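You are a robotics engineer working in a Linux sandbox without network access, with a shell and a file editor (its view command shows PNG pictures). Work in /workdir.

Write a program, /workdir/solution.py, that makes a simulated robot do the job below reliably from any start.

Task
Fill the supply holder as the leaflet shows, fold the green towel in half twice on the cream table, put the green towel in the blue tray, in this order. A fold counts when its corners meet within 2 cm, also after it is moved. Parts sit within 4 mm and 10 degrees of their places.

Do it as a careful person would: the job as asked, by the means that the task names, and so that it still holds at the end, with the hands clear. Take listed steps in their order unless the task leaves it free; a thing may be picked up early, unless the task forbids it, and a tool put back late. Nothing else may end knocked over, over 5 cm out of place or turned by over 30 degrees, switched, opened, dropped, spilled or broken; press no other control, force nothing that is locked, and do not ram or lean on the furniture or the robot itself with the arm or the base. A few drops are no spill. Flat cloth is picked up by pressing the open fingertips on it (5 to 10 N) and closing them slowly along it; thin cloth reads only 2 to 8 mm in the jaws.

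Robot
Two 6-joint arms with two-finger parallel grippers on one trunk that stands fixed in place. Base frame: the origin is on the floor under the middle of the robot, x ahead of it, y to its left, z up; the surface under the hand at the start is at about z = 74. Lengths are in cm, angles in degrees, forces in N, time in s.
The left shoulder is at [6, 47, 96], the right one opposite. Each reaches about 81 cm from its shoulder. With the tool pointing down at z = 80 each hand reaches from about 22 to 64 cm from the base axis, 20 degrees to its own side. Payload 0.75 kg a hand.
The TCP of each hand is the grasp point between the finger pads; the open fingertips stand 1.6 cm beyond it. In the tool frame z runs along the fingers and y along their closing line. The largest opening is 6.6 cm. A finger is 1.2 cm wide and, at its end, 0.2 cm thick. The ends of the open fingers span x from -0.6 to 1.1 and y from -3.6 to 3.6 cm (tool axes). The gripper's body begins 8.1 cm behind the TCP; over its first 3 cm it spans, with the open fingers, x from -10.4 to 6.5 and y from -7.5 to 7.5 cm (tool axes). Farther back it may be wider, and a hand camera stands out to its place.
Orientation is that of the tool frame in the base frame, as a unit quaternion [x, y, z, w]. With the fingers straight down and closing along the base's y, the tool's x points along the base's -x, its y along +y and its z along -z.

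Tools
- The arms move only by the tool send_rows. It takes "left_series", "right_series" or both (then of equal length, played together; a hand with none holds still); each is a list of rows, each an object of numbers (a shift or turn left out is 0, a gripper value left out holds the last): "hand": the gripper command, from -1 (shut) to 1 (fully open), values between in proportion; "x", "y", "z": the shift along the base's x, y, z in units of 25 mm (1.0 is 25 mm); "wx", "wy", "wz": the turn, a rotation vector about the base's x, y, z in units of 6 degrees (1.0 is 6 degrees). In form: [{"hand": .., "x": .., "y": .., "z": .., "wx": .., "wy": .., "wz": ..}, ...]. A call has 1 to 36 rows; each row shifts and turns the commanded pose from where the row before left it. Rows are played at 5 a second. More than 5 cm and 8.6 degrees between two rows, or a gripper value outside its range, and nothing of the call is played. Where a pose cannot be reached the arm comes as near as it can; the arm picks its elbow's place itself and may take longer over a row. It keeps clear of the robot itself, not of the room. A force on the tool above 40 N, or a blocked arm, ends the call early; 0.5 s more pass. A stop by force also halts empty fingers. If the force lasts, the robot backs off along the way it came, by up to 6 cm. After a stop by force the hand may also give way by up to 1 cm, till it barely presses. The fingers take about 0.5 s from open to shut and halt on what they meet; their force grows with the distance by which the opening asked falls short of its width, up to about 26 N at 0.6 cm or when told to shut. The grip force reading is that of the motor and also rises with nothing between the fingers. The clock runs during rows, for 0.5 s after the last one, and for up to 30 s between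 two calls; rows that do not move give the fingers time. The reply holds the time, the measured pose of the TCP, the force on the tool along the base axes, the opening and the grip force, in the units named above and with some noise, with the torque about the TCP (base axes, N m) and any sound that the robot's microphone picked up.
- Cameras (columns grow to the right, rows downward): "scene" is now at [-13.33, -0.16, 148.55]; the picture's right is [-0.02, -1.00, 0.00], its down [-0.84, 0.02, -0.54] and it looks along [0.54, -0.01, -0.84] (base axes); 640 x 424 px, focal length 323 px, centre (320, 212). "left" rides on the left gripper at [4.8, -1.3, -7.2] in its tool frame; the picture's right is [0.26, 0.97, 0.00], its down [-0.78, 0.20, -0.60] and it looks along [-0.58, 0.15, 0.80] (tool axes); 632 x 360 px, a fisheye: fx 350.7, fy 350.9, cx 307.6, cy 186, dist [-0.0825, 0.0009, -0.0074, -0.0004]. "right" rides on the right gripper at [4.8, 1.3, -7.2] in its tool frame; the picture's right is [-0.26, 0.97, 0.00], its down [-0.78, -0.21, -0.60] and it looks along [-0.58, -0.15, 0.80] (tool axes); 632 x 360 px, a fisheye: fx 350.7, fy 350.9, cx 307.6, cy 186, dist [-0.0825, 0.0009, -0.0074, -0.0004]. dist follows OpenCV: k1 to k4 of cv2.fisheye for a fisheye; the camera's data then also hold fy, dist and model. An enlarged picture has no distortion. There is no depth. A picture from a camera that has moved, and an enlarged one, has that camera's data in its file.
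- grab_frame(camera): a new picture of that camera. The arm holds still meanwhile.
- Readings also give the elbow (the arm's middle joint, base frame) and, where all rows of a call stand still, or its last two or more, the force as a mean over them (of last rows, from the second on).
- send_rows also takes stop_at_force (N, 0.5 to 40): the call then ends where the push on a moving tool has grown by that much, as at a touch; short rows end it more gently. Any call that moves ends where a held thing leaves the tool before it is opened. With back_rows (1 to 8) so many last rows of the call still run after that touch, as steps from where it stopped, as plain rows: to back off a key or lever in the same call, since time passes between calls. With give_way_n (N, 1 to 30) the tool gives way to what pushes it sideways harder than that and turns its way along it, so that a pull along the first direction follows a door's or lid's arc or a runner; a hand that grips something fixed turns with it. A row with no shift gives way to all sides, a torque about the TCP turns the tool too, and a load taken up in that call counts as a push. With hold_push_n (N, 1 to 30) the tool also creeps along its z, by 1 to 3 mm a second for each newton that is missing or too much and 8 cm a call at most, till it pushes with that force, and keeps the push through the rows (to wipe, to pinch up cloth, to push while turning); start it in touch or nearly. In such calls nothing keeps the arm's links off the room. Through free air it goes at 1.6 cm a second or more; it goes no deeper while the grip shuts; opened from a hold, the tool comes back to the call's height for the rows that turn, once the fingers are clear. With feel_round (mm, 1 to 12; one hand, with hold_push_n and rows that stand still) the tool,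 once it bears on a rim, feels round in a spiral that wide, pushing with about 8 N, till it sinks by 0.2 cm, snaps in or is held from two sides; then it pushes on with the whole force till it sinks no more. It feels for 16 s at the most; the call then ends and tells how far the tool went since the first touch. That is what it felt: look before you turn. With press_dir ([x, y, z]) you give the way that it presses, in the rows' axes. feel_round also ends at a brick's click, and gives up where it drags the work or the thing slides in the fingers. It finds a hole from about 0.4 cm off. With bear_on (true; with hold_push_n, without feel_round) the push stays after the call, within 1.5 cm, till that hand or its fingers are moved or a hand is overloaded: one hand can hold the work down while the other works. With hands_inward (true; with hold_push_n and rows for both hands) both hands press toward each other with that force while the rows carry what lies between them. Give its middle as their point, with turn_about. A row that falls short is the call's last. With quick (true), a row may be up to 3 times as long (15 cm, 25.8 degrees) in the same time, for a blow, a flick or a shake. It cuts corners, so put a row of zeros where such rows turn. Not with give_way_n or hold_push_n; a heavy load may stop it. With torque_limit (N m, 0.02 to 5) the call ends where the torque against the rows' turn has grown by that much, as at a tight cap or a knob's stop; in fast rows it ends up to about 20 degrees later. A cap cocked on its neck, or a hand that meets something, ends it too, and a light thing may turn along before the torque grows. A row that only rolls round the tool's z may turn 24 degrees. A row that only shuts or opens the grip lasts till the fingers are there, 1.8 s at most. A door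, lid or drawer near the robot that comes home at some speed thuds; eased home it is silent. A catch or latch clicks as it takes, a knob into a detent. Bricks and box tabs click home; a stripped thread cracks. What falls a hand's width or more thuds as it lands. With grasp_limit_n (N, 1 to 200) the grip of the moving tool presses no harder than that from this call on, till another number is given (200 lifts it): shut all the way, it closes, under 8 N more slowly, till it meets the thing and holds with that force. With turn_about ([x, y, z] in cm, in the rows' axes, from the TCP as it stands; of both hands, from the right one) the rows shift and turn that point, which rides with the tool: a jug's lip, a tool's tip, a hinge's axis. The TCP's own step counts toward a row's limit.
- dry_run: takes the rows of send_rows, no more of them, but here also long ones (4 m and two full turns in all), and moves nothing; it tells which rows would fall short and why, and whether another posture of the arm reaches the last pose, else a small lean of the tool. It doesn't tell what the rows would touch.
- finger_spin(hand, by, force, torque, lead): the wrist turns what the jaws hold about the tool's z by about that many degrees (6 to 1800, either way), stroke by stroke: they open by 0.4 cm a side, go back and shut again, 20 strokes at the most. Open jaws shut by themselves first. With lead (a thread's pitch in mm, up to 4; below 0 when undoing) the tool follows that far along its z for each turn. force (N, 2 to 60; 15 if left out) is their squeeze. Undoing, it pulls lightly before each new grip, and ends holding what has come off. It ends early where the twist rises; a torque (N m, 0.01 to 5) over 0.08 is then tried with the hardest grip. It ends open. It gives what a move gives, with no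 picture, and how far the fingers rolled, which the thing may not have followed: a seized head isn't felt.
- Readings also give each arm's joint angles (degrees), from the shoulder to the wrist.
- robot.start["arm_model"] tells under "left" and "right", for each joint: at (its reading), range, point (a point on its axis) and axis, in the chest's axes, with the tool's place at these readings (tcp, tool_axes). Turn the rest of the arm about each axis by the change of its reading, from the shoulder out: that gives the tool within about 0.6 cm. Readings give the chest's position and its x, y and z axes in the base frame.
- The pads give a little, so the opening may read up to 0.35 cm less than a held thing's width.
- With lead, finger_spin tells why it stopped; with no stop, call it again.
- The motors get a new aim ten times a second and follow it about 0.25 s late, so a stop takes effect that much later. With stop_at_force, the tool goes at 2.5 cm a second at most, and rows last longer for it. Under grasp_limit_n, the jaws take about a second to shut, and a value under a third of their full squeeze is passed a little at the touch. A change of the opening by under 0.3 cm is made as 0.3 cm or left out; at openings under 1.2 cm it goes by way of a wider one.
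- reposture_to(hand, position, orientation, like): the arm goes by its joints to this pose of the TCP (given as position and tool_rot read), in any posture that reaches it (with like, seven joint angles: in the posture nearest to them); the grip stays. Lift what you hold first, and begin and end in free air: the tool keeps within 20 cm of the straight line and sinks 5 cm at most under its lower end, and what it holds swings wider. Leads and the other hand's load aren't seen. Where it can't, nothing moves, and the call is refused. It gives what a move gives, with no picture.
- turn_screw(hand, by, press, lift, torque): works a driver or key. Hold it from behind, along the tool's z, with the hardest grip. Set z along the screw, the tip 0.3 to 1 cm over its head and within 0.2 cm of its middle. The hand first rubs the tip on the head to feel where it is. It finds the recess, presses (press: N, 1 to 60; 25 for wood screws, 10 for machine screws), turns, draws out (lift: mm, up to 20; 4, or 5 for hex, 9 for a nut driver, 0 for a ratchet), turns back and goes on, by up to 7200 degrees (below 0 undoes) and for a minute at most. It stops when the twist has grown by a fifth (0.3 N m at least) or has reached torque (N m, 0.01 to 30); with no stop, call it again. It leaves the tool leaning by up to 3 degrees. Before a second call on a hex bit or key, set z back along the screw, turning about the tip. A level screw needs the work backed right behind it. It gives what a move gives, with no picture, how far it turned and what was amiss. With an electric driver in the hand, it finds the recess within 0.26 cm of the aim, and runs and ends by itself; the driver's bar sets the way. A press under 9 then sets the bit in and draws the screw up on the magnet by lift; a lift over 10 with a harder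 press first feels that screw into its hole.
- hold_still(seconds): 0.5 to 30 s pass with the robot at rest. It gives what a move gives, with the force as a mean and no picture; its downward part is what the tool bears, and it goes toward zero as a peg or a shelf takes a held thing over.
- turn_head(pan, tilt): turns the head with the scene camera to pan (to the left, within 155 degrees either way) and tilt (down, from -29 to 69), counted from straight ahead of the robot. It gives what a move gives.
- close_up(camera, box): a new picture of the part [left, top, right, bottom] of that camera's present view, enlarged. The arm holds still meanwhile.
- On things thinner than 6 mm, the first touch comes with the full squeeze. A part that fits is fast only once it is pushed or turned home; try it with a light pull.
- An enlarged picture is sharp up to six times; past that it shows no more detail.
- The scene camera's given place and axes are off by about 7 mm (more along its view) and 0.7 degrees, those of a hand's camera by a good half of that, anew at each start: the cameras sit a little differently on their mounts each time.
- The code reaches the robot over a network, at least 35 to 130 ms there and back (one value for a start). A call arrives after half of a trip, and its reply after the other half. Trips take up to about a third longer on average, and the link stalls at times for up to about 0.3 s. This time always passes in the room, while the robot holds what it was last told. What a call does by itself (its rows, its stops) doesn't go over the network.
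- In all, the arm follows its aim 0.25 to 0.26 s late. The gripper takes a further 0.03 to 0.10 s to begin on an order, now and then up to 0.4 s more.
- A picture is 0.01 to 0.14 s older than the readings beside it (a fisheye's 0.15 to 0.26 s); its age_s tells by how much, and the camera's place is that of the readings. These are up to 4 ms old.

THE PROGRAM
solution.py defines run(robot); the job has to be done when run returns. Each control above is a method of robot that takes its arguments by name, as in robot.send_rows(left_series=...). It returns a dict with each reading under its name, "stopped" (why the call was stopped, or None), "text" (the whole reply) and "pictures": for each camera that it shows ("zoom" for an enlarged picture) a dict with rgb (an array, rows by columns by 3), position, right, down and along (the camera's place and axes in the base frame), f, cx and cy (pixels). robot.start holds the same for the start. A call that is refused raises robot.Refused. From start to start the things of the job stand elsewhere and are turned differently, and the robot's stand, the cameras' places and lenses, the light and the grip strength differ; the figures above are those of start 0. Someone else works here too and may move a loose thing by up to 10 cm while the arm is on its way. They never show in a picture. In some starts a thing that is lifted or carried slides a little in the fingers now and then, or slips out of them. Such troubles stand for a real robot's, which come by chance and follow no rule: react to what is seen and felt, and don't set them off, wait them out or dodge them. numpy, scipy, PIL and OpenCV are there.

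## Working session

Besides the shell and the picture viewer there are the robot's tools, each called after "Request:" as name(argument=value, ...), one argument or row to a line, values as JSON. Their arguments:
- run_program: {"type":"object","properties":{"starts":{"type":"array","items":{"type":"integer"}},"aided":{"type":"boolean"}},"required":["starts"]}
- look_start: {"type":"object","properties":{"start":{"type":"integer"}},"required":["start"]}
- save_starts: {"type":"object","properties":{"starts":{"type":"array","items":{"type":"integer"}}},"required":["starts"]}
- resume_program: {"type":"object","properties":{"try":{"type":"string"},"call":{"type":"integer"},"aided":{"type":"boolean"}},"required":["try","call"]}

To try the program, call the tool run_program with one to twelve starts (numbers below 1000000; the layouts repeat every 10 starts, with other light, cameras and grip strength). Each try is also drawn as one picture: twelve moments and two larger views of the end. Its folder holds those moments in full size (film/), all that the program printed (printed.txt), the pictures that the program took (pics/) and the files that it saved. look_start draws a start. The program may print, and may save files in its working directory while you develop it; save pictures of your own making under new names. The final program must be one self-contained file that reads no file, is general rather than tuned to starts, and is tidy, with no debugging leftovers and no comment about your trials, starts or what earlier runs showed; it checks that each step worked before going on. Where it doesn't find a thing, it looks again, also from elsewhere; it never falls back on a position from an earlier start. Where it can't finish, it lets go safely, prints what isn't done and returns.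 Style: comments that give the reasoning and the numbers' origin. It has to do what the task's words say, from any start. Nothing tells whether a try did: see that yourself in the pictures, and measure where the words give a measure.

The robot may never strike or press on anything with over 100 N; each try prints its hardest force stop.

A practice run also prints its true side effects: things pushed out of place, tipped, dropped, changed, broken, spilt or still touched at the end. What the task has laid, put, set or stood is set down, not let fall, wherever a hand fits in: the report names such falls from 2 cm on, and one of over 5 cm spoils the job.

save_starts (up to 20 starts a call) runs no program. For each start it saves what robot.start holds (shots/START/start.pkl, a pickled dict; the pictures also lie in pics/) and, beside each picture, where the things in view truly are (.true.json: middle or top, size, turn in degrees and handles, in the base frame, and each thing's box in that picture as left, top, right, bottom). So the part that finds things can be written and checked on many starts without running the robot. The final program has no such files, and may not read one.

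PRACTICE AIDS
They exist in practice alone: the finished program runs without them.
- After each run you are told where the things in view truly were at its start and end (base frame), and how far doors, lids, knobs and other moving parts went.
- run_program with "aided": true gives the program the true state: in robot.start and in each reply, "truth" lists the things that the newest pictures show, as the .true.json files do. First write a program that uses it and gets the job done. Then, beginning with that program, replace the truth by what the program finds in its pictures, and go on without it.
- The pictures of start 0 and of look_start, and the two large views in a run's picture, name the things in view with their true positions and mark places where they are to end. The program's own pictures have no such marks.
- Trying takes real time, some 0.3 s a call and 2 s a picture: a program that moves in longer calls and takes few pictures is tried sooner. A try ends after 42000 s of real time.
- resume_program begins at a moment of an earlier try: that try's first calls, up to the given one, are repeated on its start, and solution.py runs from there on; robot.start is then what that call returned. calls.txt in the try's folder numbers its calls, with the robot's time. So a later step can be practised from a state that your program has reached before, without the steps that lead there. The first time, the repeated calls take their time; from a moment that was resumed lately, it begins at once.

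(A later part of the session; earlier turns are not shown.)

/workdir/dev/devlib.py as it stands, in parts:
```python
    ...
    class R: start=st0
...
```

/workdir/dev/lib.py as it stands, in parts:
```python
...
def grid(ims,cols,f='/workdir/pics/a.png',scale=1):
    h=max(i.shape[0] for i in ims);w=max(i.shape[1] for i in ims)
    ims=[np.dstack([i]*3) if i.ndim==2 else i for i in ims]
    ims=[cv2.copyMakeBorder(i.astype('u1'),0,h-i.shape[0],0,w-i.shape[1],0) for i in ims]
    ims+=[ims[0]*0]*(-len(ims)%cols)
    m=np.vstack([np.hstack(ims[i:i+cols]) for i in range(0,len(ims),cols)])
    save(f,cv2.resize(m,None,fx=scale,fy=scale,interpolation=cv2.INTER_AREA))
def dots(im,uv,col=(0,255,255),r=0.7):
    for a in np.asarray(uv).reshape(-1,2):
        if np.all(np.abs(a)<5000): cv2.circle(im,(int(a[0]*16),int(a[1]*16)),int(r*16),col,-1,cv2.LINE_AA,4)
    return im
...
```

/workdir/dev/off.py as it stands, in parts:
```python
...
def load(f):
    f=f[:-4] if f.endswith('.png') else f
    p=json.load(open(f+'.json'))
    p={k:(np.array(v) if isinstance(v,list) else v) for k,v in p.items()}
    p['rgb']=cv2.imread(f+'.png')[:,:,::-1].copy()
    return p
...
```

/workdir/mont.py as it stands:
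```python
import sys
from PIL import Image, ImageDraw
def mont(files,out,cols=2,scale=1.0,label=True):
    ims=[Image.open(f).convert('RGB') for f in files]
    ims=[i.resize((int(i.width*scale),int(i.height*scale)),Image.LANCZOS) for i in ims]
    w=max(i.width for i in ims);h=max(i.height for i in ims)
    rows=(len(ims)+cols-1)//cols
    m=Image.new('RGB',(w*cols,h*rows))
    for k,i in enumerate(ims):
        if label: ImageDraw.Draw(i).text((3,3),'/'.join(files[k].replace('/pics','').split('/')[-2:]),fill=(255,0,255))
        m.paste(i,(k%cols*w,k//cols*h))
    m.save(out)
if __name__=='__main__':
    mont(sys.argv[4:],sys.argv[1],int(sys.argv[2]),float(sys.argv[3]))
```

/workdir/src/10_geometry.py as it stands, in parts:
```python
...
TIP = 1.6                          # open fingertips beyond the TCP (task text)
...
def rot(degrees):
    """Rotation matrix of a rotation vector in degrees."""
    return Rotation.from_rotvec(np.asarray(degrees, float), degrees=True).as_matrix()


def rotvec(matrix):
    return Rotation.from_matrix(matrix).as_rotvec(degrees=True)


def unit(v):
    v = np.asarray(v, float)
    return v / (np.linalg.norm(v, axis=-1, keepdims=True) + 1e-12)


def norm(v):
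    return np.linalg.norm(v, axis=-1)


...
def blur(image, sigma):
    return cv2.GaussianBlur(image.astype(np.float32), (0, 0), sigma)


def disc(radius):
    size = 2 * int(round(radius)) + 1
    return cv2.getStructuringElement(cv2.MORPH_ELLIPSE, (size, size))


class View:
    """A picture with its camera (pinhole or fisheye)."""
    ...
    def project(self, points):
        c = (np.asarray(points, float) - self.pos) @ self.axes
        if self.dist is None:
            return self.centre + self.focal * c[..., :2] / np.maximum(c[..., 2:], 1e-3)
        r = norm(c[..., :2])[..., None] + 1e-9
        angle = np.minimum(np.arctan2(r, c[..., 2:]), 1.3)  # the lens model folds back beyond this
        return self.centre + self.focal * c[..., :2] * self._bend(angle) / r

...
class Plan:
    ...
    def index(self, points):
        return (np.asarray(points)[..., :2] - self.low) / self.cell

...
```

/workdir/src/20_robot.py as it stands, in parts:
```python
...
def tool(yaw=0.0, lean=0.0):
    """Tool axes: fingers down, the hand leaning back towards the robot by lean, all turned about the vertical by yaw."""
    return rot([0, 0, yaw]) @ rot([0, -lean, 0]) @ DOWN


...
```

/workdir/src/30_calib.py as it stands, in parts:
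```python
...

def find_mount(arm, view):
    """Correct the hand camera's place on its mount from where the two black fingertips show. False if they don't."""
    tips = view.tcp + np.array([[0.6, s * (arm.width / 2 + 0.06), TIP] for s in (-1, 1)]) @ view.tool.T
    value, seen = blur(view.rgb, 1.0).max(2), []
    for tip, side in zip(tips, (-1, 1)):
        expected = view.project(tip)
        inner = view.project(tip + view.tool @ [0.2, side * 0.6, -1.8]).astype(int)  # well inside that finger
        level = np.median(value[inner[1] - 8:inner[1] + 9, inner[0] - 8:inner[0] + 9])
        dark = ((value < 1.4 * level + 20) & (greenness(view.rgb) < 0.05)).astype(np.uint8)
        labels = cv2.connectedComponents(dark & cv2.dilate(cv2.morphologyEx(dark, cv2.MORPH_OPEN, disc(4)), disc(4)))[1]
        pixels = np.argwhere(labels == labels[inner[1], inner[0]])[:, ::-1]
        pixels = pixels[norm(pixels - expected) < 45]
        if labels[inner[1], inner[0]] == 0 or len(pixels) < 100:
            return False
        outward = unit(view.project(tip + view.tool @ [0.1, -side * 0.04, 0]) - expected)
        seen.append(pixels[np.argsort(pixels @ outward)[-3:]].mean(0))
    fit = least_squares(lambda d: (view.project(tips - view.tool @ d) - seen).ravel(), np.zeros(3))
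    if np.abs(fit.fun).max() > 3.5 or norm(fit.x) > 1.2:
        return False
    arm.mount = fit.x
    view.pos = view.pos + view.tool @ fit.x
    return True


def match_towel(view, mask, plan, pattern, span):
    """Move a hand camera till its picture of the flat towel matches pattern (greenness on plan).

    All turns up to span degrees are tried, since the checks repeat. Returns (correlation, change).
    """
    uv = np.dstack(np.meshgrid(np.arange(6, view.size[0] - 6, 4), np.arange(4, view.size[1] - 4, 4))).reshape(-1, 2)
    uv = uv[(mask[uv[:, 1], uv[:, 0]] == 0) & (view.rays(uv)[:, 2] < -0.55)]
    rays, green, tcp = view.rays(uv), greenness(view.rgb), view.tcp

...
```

View /workdir/pics/a.png

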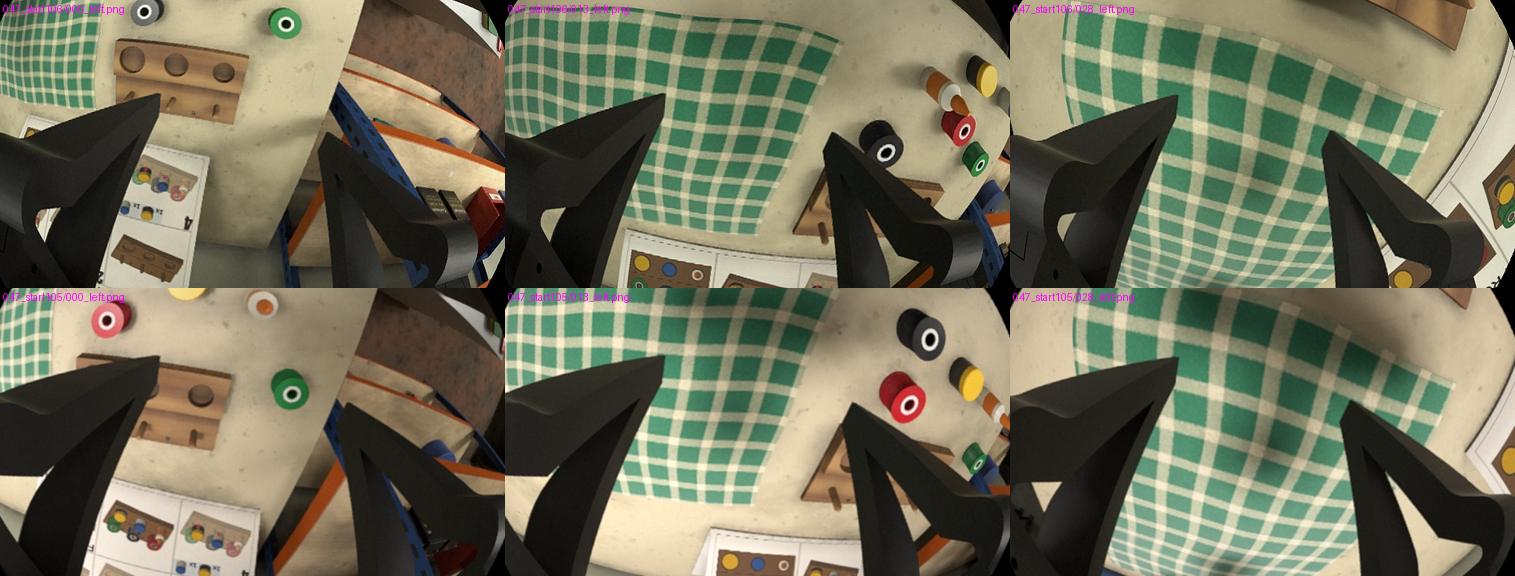

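```bash
cd /workdir && cat dev/off.py; cat > dev/t_mount.py <<'E'
exec(open('/workdir/dev/lib.py').read())
import os
from PIL import Image
_ls=least_squares
def least_squares(*a,**k):
    global FIT; FIT=_ls(*a,**k); return FIT
# tool pose relative to the given camera pose is fixed: take it from the start picture of shots
class A: pass
for d in sys.argv[1:]:
  for side in ('left','right'):
    out=[]
    for f in sorted(glob.glob(f'{d}/pics/*_{side}.json')):
        j=json.load(open(f)); j['rgb']=np.array(Image.open(f[:-4]+'png').convert('RGB'))
        if not out: print(d,side,{k:v for k,v in j.items() if k not in('rgb','position','right','down','along','dist')})
        out.append(1)
E
python3 dev/t_mount.py runs/047_start105 runs/047_start106; cat runs/047_start106/pics/028_left.json
```

```text
import numpy as np, cv2, json, pickle
from scipy.spatial.transform import Rotation as Rot
from scipy.optimize import least_squares
np.set_printoptions(precision=2,suppress=True,linewidth=200)
def load(f):
    f=f[:-4] if f.endswith('.png') else f
    p=json.load(open(f+'.json'))
    p={k:(np.array(v) if isinstance(v,list) else v) for k,v in p.items()}
    p['rgb']=cv2.imread(f+'.png')[:,:,::-1].copy()
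    return p
def save(f,rgb): cv2.imwrite(f,np.ascontiguousarray(rgb[:,:,::-1]))
runs/047_start105 left {'f': 350.7, 'cx': 307.6, 'cy': 186.0, 'fy': 350.9, 'model': 'fisheye', 'age_s': 0.214}
runs/047_start105 right {'f': 350.7, 'cx': 307.6, 'cy': 186.0, 'fy': 350.9, 'model': 'fisheye', 'age_s': 0.177}
runs/047_start106 left {'f': 350.7, 'cx': 307.6, 'cy': 186.0, 'fy': 350.9, 'model': 'fisheye', 'age_s': 0.155}
runs/047_start106 right {'f': 350.7, 'cx': 307.6, 'cy': 186.0, 'fy': 350.9, 'model': 'fisheye', 'age_s': 0.209}
{"position": [42.78, 23.75, 89.13], "right": [0.9592, 0.2816, -0.0245], "down": [0.241, -0.7694, 0.5914], "along": [0.1477, -0.5733, -0.8059], "f": 350.7, "cx": 307.6, "cy": 186.0, "fy": 350.9, "dist": [-0.0825, 0.0009, -0.0074, -0.0004], "model": "fisheye", "age_s": 0.162}
```

```bash
cd /workdir && cat > dev/t_mount.py <<'E'
exec(open('/workdir/dev/lib.py').read())
_ls=least_squares; FIT=None
def least_squares(*a,**k):
    global FIT; FIT=_ls(*a,**k); return FIT
REL={}
for side in ('left','right'):
    r=[]
    for s in range(20):
        st=pickle.load(open(f'/workdir/shots/{s}/start.pkl','rb')); v=View(st['pictures'][side]); R=Rotation.from_quat(st[side+'_tool_rot']).as_matrix()
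        r.append(np.r_[R.T@(v.pos-st[side+'_position']),rotvec(R.T@v.axes)])
    r=np.array(r); REL[side]=r.mean(0)
    if __name__=='__main__': print(side,r.mean(0),r.std(0))
class A: pass
def handview(f,side):
    v=View(load(f)); v.tool=v.axes@rot(REL[side][3:]).T; v.tcp=v.pos-v.tool@REL[side][:3]; return v
if __name__=='__main__':
 for d in sys.argv[1:]:
  for side in ('left','right'):
    fs=sorted(glob.glob(f'{d}/pics/*_{side}.png'))
    for f in fs:
        a=A(); a.width=6.0 if f==fs[-1] else 6.59; a.mount=None; FIT=None
        ok=find_mount(a,handview(f,side)); print(f[-22:],ok,FIT and (FIT.x,FIT.fun))
E
python3 dev/t_mount.py runs/047_start10[3-6]
```

```text
left [  4.85  -1.28  -7.3  -31.17 -24.01  72.43] [0.08 0.07 0.02 0.08 0.07 0.06]
right [  4.84   1.29  -7.2  -25.7  -33.37 100.79] [0.05 0.04 0.02 0.07 0.06 0.1 ]
t103/pics/000_left.png True (array([-0.52, -0.03,  0.47]), array([ 0.17, -0.97, -0.31,  1.03]))
t103/pics/013_left.png True (array([-0.55, -0.08,  0.78]), array([-0.38,  2.14,  0.7 , -2.3 ]))
t103/pics/028_left.png True (array([-0.38,  0.05,  0.37]), array([-0.11,  0.62,  0.19, -0.66]))
103/pics/000_right.png True (array([ 0.41,  0.04, -0.51]), array([ 0.19,  0.69, -0.12, -0.65]))
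103/pics/017_right.png False (array([-0.23, -0.04, -0.87]), array([  7.5 ,  24.73,  -4.21, -23.66]))
103/pics/021_right.png False (array([ 0.42, -0.2 , -1.95]), array([  5.79,  20.2 ,  -3.56, -19.59]))
103/pics/024_right.png False None
103/pics/030_right.png False None
t104/pics/000_left.png True (array([-0.45, -0.38,  0.05]), array([-0.01,  0.06,  0.02, -0.06]))
t104/pics/013_left.png True (array([-0.46, -0.38,  0.04]), array([-0.1 ,  0.52,  0.17, -0.56]))
t104/pics/028_left.png True (array([-0.51, -0.36,  0.23]), array([-0.18,  0.94,  0.31, -1.02]))
104/pics/000_right.png True (array([-0.27, -0.38,  0.03]), array([ 0.12,  0.42, -0.07, -0.4 ]))
104/pics/017_right.png True (array([-0.28, -0.4 ,  0.05]), array([ 0.38,  1.3 , -0.22, -1.26]))
104/pics/021_right.png True (array([-0.26, -0.38,  0.11]), array([-0.14, -0.5 ,  0.08,  0.48]))
104/pics/024_right.png True (array([-0.25, -0.41,  0.05]), array([ 0.11,  0.37, -0.06, -0.36]))
104/pics/030_right.png True (array([-0.18, -0.39, -0.04]), array([-0.19, -0.68,  0.12,  0.66]))
t105/pics/000_left.png True (array([-0.42,  0.07,  0.05]), array([-0.06,  0.32,  0.1 , -0.34]))
t105/pics/013_left.png True (array([-0.73, -0.08,  0.77]), array([-0.04,  0.21,  0.07, -0.22]))
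t105/pics/028_left.png True (array([-0.74, -0.06,  0.76]), array([-0.03,  0.19,  0.06, -0.2 ]))
105/pics/000_right.png True (array([-0.23, -0.08, -0.29]), array([-0.01, -0.04,  0.01,  0.04]))
105/pics/017_right.png True (array([-0.21, -0.07, -0.36]), array([ 0.05,  0.15, -0.03, -0.15]))
105/pics/021_right.png True (array([-0.22, -0.11, -0.32]), array([ 0.11,  0.36, -0.06, -0.34]))
105/pics/024_right.png False (array([-0.6 , -0.18, -0.66]), array([  5.3 ,  16.9 ,  -2.77, -16.29]))
105/pics/030_right.png True (array([-0.17, -0.08, -0.43]), array([ 0.11,  0.37, -0.06, -0.35]))
t106/pics/000_left.png False (array([-0.85, -0.28, -1.48]), array([ 0.54, -3.06, -1.07,  3.19]))
t106/pics/013_left.png False None
t106/pics/028_left.png False None
106/pics/000_right.png True (array([-0.2 ,  0.18,  0.3 ]), array([-0.1 , -0.33,  0.06,  0.31]))
106/pics/017_right.png True (array([-0.42,  0.25,  0.67]), array([ 0.33,  1.1 , -0.19, -1.01]))
106/pics/021_right.png True (array([-0.24,  0.15,  0.4 ]), array([ 0.19,  0.63, -0.11, -0.59]))
106/pics/024_right.png False (array([-0.35, -0.06, -0.87]), array([  6.57,  21.36,  -3.6 , -20.47]))
106/pics/030_right.png True (array([-0.21,  0.18,  0.32]), array([-0.08, -0.27,  0.05,  0.25]))
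```

```bash
cd /workdir && python3 - <<'E'
import re
p='src/30_calib.py'; s=open(p).read()
a=s.index('def find_mount'); b=s.index('def match_towel')
s=s[:a]+'''def find_mount(arm, views):
    """The hand camera's true less given place, from where the open fingertips show; None if they don't.

    The views have different backgrounds, so only the black fingers are dark in all of them.
    """
    view = views[-1]
    tips = view.tcp + np.array([[0.6, s * (arm.width / 2 + 0.06), TIP] for s in (-1, 1)]) @ view.tool.T
    values, seen = [blur(v.rgb, 1.0).max(2) for v in views], []
    for tip, side in zip(tips, (-1, 1)):
        expected = view.project(tip)
        u, v = view.project(tip + view.tool @ [0.2, side * 0.6, -1.8]).astype(int)  # well inside that finger
        dark = np.all([value < 1.4 * np.median(value[v - 8:v + 9, u - 8:u + 9]) + 20 for value in values], 0).astype(np.uint8)
        labels = cv2.connectedComponents(dark & cv2.dilate(cv2.morphologyEx(dark, cv2.MORPH_OPEN, disc(4)), disc(4)))[1]
        pixels = np.argwhere(labels == labels[v, u])[:, ::-1]
        pixels = pixels[norm(pixels - expected) < 55]
        if labels[v, u] == 0 or len(pixels) < 100:
            return None
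        outward = unit(view.project(tip + view.tool @ [0.1, -side * 0.04, 0]) - expected)
        seen.append(pixels[np.argsort(pixels @ outward)[-3:]].mean(0))
    fit = least_squares(lambda d: (view.project(tips - view.tool @ d) - seen).ravel(), np.zeros(3))
    return fit.x if np.abs(fit.fun).max() < 3 and norm(fit.x) < 1.8 else None


'''+s[b:]
open(p,'w').write(s)
p='dev/t_mount.py'; s=open(p).read()
a=s.index("    for f in fs:")
s=s[:a]+'''    if len(fs)<3: continue
    vs=[handview(f,side) for f in fs[:4 if side=='right' else 2]]; a=A(); a.width=6.59; out=[]
    for k in range(1,len(vs)+1):
        FIT=None; m=find_mount(a,vs[:k]); out.append(f"{FIT.x} {np.abs(FIT.fun).max():.1f}" if FIT else 'None')
    print(d[-3:],side[0],' | '.join(out))
'''
open(p,'w').write(s)
E
python3 dev/t_mount.py runs/047_start10[3-6] runs/038* runs/037*
```

```text
left [  4.85  -1.28  -7.3  -31.17 -24.01  72.43] [0.08 0.07 0.02 0.08 0.07 0.06]
right [  4.84   1.29  -7.2  -25.7  -33.37 100.79] [0.05 0.04 0.02 0.07 0.06 0.1 ]
103 l [-0.52 -0.03  0.47] 1.0 | [-0.36  0.05  0.27] 0.7
103 r [-1.    0.57  1.79] 12.1 | [ 0.48  0.04 -0.66] 0.7 | [ 0.48  0.04 -0.66] 0.7 | [ 0.48  0.04 -0.66] 0.7
104 l [-0.49 -0.35  0.08] 0.8 | [-0.47 -0.37  0.06] 0.5
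104 r [-0.27 -0.38  0.03] 0.4 | [-0.27 -0.38  0.03] 0.4 | [-0.27 -0.38  0.03] 0.3 | [-0.22 -0.37 -0.03] 0.2
105 l [-0.42  0.07  0.05] 0.3 | [-0.72 -0.1   0.73] 0.1
105 r [-0.2  -0.07 -0.39] 0.6 | [-0.19 -0.07 -0.38] 0.1 | [-0.19 -0.07 -0.38] 0.1 | [-0.19 -0.07 -0.38] 0.1
106 l [-1.04 -0.29 -1.62] 0.3 | [-1.46 -0.75  1.06] 17.6
106 r [-0.23  0.19  0.33] 0.0 | [-0.23  0.19  0.33] 0.0 | [-0.23  0.19  0.33] 0.0 | [-0.23  0.19  0.33] 0.0
100 l [-0.25 -0.18  0.5 ] 0.2 | [-0.26 -0.19  0.51] 0.3
100 r [ 0.12 -0.04 -0.63] 0.2 | [ 0.12 -0.04 -0.63] 0.2 | [ 0.12 -0.04 -0.63] 0.2 | [ 0.12 -0.04 -0.63] 0.2
101 l [-0.11  0.04 -0.11] 0.1 | [-0.22  0.14  0.14] 0.2
101 r [-0.67 -0.11  0.49] 0.5 | [-0.67 -0.11  0.49] 0.5 | [-0.67 -0.11  0.49] 0.5 | [-0.67 -0.11  0.49] 0.5
102 l [-1.13 -0.28 -1.71] 3.3 | [-1.13 -0.28 -1.71] 3.3
102 r [-0.39 -0.13 -0.87] 29.9 | [-0.39 -0.13 -0.87] 29.9 | [-0.39 -0.13 -0.87] 29.9 | [-0.39 -0.13 -0.87] 29.9
107 l [-0.59  0.26 -0.33] 30.9 | [-0.6   0.26 -0.31] 31.0
107 r [-1.21  0.2   2.34] 8.8 | [-1.21  0.2   2.34] 8.8 | [ 0.07 -0.46  0.13] 0.3 | [ 0.07 -0.46  0.13] 0.3
100 l [-0.25 -0.18  0.5 ] 0.2 | [-0.26 -0.19  0.51] 0.3
100 r [ 0.12 -0.04 -0.63] 0.2 | [ 0.12 -0.04 -0.63] 0.2 | [ 0.12 -0.04 -0.63] 0.2 | [ 0.12 -0.04 -0.63] 0.2
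101 l [-0.11  0.04 -0.11] 0.1 | [-0.22  0.13  0.13] 0.4
101 r [-0.67 -0.11  0.49] 0.5 | [-0.67 -0.11  0.49] 0.5 | [-0.67 -0.11  0.49] 0.5 | [-0.67 -0.11  0.49] 0.5
102 l [-1.13 -0.28 -1.71] 3.3 | [-1.13 -0.28 -1.71] 3.3
102 r [-0.39 -0.13 -0.87] 29.9 | [-0.39 -0.13 -0.87] 29.9 | [-0.39 -0.13 -0.87] 29.9 | [-0.39 -0.13 -0.87] 29.9
107 l [-0.59  0.26 -0.33] 30.9 | [-0.6   0.26 -0.31] 31.0
107 r [-1.21  0.2   2.34] 8.8 | [-1.21  0.2   2.34] 8.8 | [-1.21  0.2   2.34] 8.8 | [-1.21  0.2   2.34] 8.8
```

```bash
cd /workdir && cat > /tmp/v.py <<'E'
__name__='x'
exec(open('/workdir/dev/t_mount.py').read())
ims=[]
for d,side in (('047_start106','left'),('038_start102','left'),('038_start102','right'),('038_start107','left')):
    fs=sorted(glob.glob(f'/workdir/runs/{d}/pics/*_{side}.png'))[:2]; vs=[handview(f,side) for f in fs]
    for v in vs:
        im=(255*(v.rgb/255)**0.6).astype('u1')
        for s in (-1,1):
            tip=v.tcp+v.tool@[0.6,s*(3.295+.06),TIP]; dots(im,[v.project(tip),v.project(tip+v.tool@[.2,s*.6,-1.8])],r=2)
        ims.append(im[40:300,80:560])
    m=np.max([blur(v.rgb,1).max(2) for v in vs],0); ims.append((m*2).clip(0,255)[40:300,80:560])
grid(ims,3)
E
python3 /tmp/v.py
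```

```text
(no output)
```

View /workdir/pics/a.png

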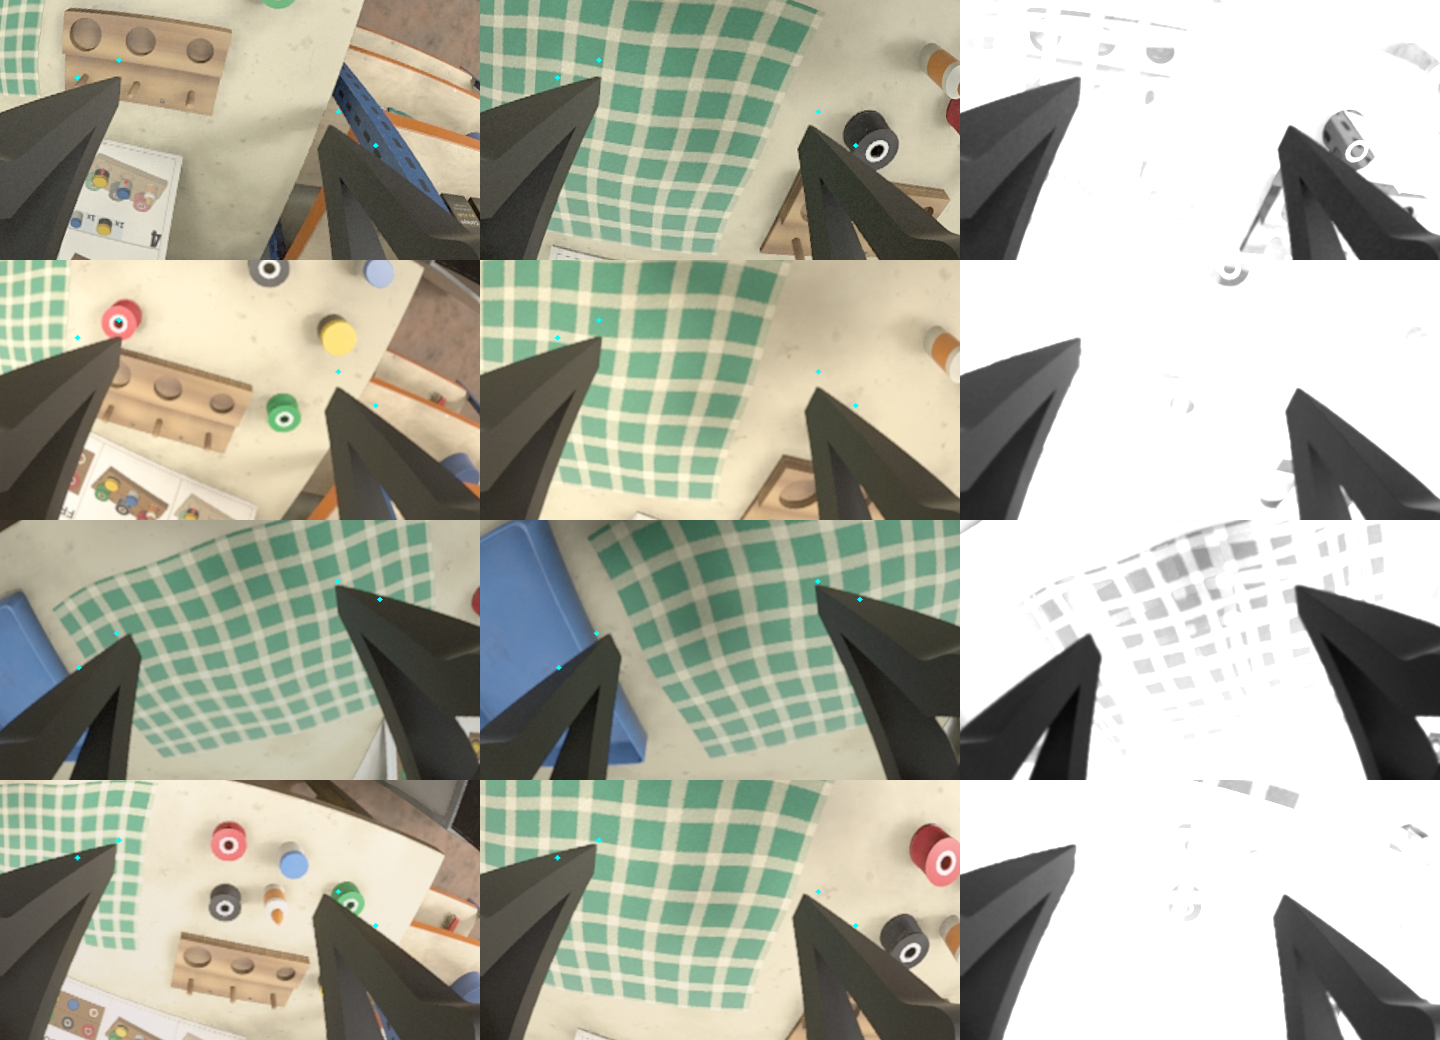

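```bash
cd /workdir && python3 - <<'E'
p='src/30_calib.py'; s=open(p).read()
a=s.index('    values, seen = [blur'); b=s.index('        pixels = np.argwhere')
s=s[:a]+'''    value, seen = np.max([blur(v.rgb, 1.0).max(2) for v in views], axis=0), []
    for tip, side in zip(tips, (-1, 1)):
        expected = view.project(tip)
        u, v = view.project(tip + view.tool @ [0.0, side * 0.9, -2.6] * 1).astype(int)  # well inside that finger
        dark = (value < 1.4 * np.percentile(value[v - 15:v + 16, u - 15:u + 16], 40) + 20).astype(np.uint8)
        labels = cv2.connectedComponents(dark & cv2.dilate(cv2.morphologyEx(dark, cv2.MORPH_OPEN, disc(4)), disc(4)))[1]
        finger = np.bincount(labels[v - 15:v + 16, u - 15:u + 16].ravel(), minlength=2)[1:].argmax() + 1
'''.replace(' * 1)',')')+s[b:]
s=s.replace("labels == labels[v, u])","labels == finger)").replace("if labels[v, u] == 0 or len(pixels) < 100","if len(pixels) < 100")
open(p,'w').write(s)
E
python3 dev/t_mount.py runs/047_start10[3-6] runs/038* runs/03[3-5]* | sort -u
```

```text
100 l [-0.24 -0.17  0.49] 0.4 | [-0.26 -0.18  0.53] 0.3
100 r [ 0.13 -0.04 -0.65] 0.3 | [ 0.12 -0.06 -0.62] 0.4 | [ 0.14 -0.03 -0.67] 0.3 | [ 0.21 -0.01 -0.69] 0.4
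100 r [ 0.13 -0.04 -0.65] 0.3 | [ 0.13 -0.04 -0.65] 0.3 | [ 0.13 -0.04 -0.65] 0.3 | [ 0.13 -0.04 -0.65] 0.3
101 l [-0.13  0.06 -0.07] 0.1 | [-0.21  0.14  0.11] 0.3
101 l [-0.13  0.06 -0.07] 0.1 | [-0.21  0.14  0.12] 0.1
101 r [-0.66 -0.11  0.48] 0.5 | [-0.66 -0.11  0.48] 0.5 | [-0.66 -0.11  0.48] 0.5 | [-0.62 -0.11  0.47] 0.3
101 r [-0.66 -0.11  0.48] 0.5 | [-0.66 -0.11  0.48] 0.5 | [-0.66 -0.11  0.48] 0.5 | [-0.67 -0.11  0.49] 0.5
102 l [ 0.47 -0.14  0.27] 0.4 | [ 0.42 -0.13  0.34] 0.3
102 r [ 0.44 -0.09 -0.52] 0.0 | [ 0.44 -0.09 -0.52] 0.2 | [ 0.42 -0.06 -0.51] 0.1 | [ 0.54 -0.07 -0.64] 0.0
102 r [ 0.44 -0.09 -0.52] 0.0 | [ 0.44 -0.09 -0.52] 0.2 | [ 0.44 -0.09 -0.52] 0.2 | [ 0.44 -0.09 -0.52] 0.2
103 l [-0.5  -0.03  0.45] 1.1 | [-0.38  0.07  0.31] 0.8
103 r [ 0.47  0.05 -0.57] 0.2 | [ 0.45  0.06 -0.55] 0.1 | [ 0.45  0.06 -0.55] 0.1 | [ 0.45  0.06 -0.55] 0.1
104 l [-0.47 -0.37  0.06] 0.5 | [-0.47 -0.36  0.08] 0.5
104 r [-0.27 -0.38  0.04] 0.6 | [-0.27 -0.38  0.04] 0.6 | [-0.27 -0.38  0.04] 0.6 | [-0.27 -0.38  0.04] 0.4
105 l [-0.42  0.07  0.05] 0.3 | [-0.74 -0.08  0.76] 0.4
105 r [-0.22 -0.09 -0.35] 0.5 | [-0.19 -0.07 -0.39] 0.1 | [-0.19 -0.07 -0.39] 0.1 | [-0.19 -0.07 -0.39] 0.1
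106 l [-0.01  0.03 -0.54] 26.4 | [-0.4  -0.38  1.39] 8.6
106 r [-0.24  0.17  0.37] 0.1 | [-0.24  0.17  0.37] 0.1 | [-0.24  0.17  0.37] 0.1 | [-0.24  0.17  0.37] 0.1
107 l [0.23 0.38 0.13] 1.2 | [ 0.38  0.2  -0.29] 0.6
107 r [ 0.08 -0.45  0.18] 0.8 | [ 0.08 -0.45  0.16] 0.7 | [ 0.06 -0.44  0.2 ] 0.6 | [ 0.06 -0.44  0.2 ] 0.6
107 r [ 0.08 -0.45  0.18] 0.8 | [ 0.08 -0.45  0.16] 0.7 | [ 0.08 -0.45  0.16] 0.7 | [ 0.08 -0.45  0.16] 0.7
107 r [ 0.08 -0.45  0.18] 0.8 | [ 0.08 -0.45  0.16] 0.7 | [ 0.1  -0.47  0.1 ] 0.4 | [ 0.18 -0.46  0.06] 0.4
left [  4.85  -1.28  -7.3  -31.17 -24.01  72.43] [0.08 0.07 0.02 0.08 0.07 0.06]
right [  4.84   1.29  -7.2  -25.7  -33.37 100.79] [0.05 0.04 0.02 0.07 0.06 0.1 ]
```

```bash
cd /workdir && grep -n close_up runs/047_start105/calls.txt | head -8; for s in 103 104 105 106; do grep -E "PINCH|seen" runs/047_start$s/log.txt | head -2; done; python3 mont.py pics/a.png 2 1.0 $(for s in 105 106; do ls runs/047_start$s/pics/*zoom.png | sed -n 5,6p; done)
```

```text
5:5 6.6 s close_up
6:6 6.8 s close_up
7:7 7.3 s close_up
8:8 7.6 s close_up
32:32 50.5 s close_up
38:38 65.8 s close_up
46:46 80.2 s close_up
52:52 92.6 s close_up
[177] PINCH 0.5 [ 2.7 -2.   3.3 -1.8]
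[254]   seen [ 32.4  20.4  33.8 -20.9  47.7 -20.4  46.9  19.3]
[160] PINCH 0.5 [ 3.  -1.6  2.8 -1.3]
[236]   seen [ 33.1  20.9  33.3 -20.6  47.3 -20.4  47.5  19.3]
[165] PINCH 0.5 [ 3.8 -5.4  4.3 -1.1]
[256]   seen [ 33.6  20.5  32.9 -19.5  47.2 -20.5  48.   18.7]
[166] PINCH 0.5 [ 3.1 -1.9  2.8 -1.8]
[245]   seen [ 32.9  20.8  33.8 -20.6  47.8 -20.2  47.3  19.7]
```

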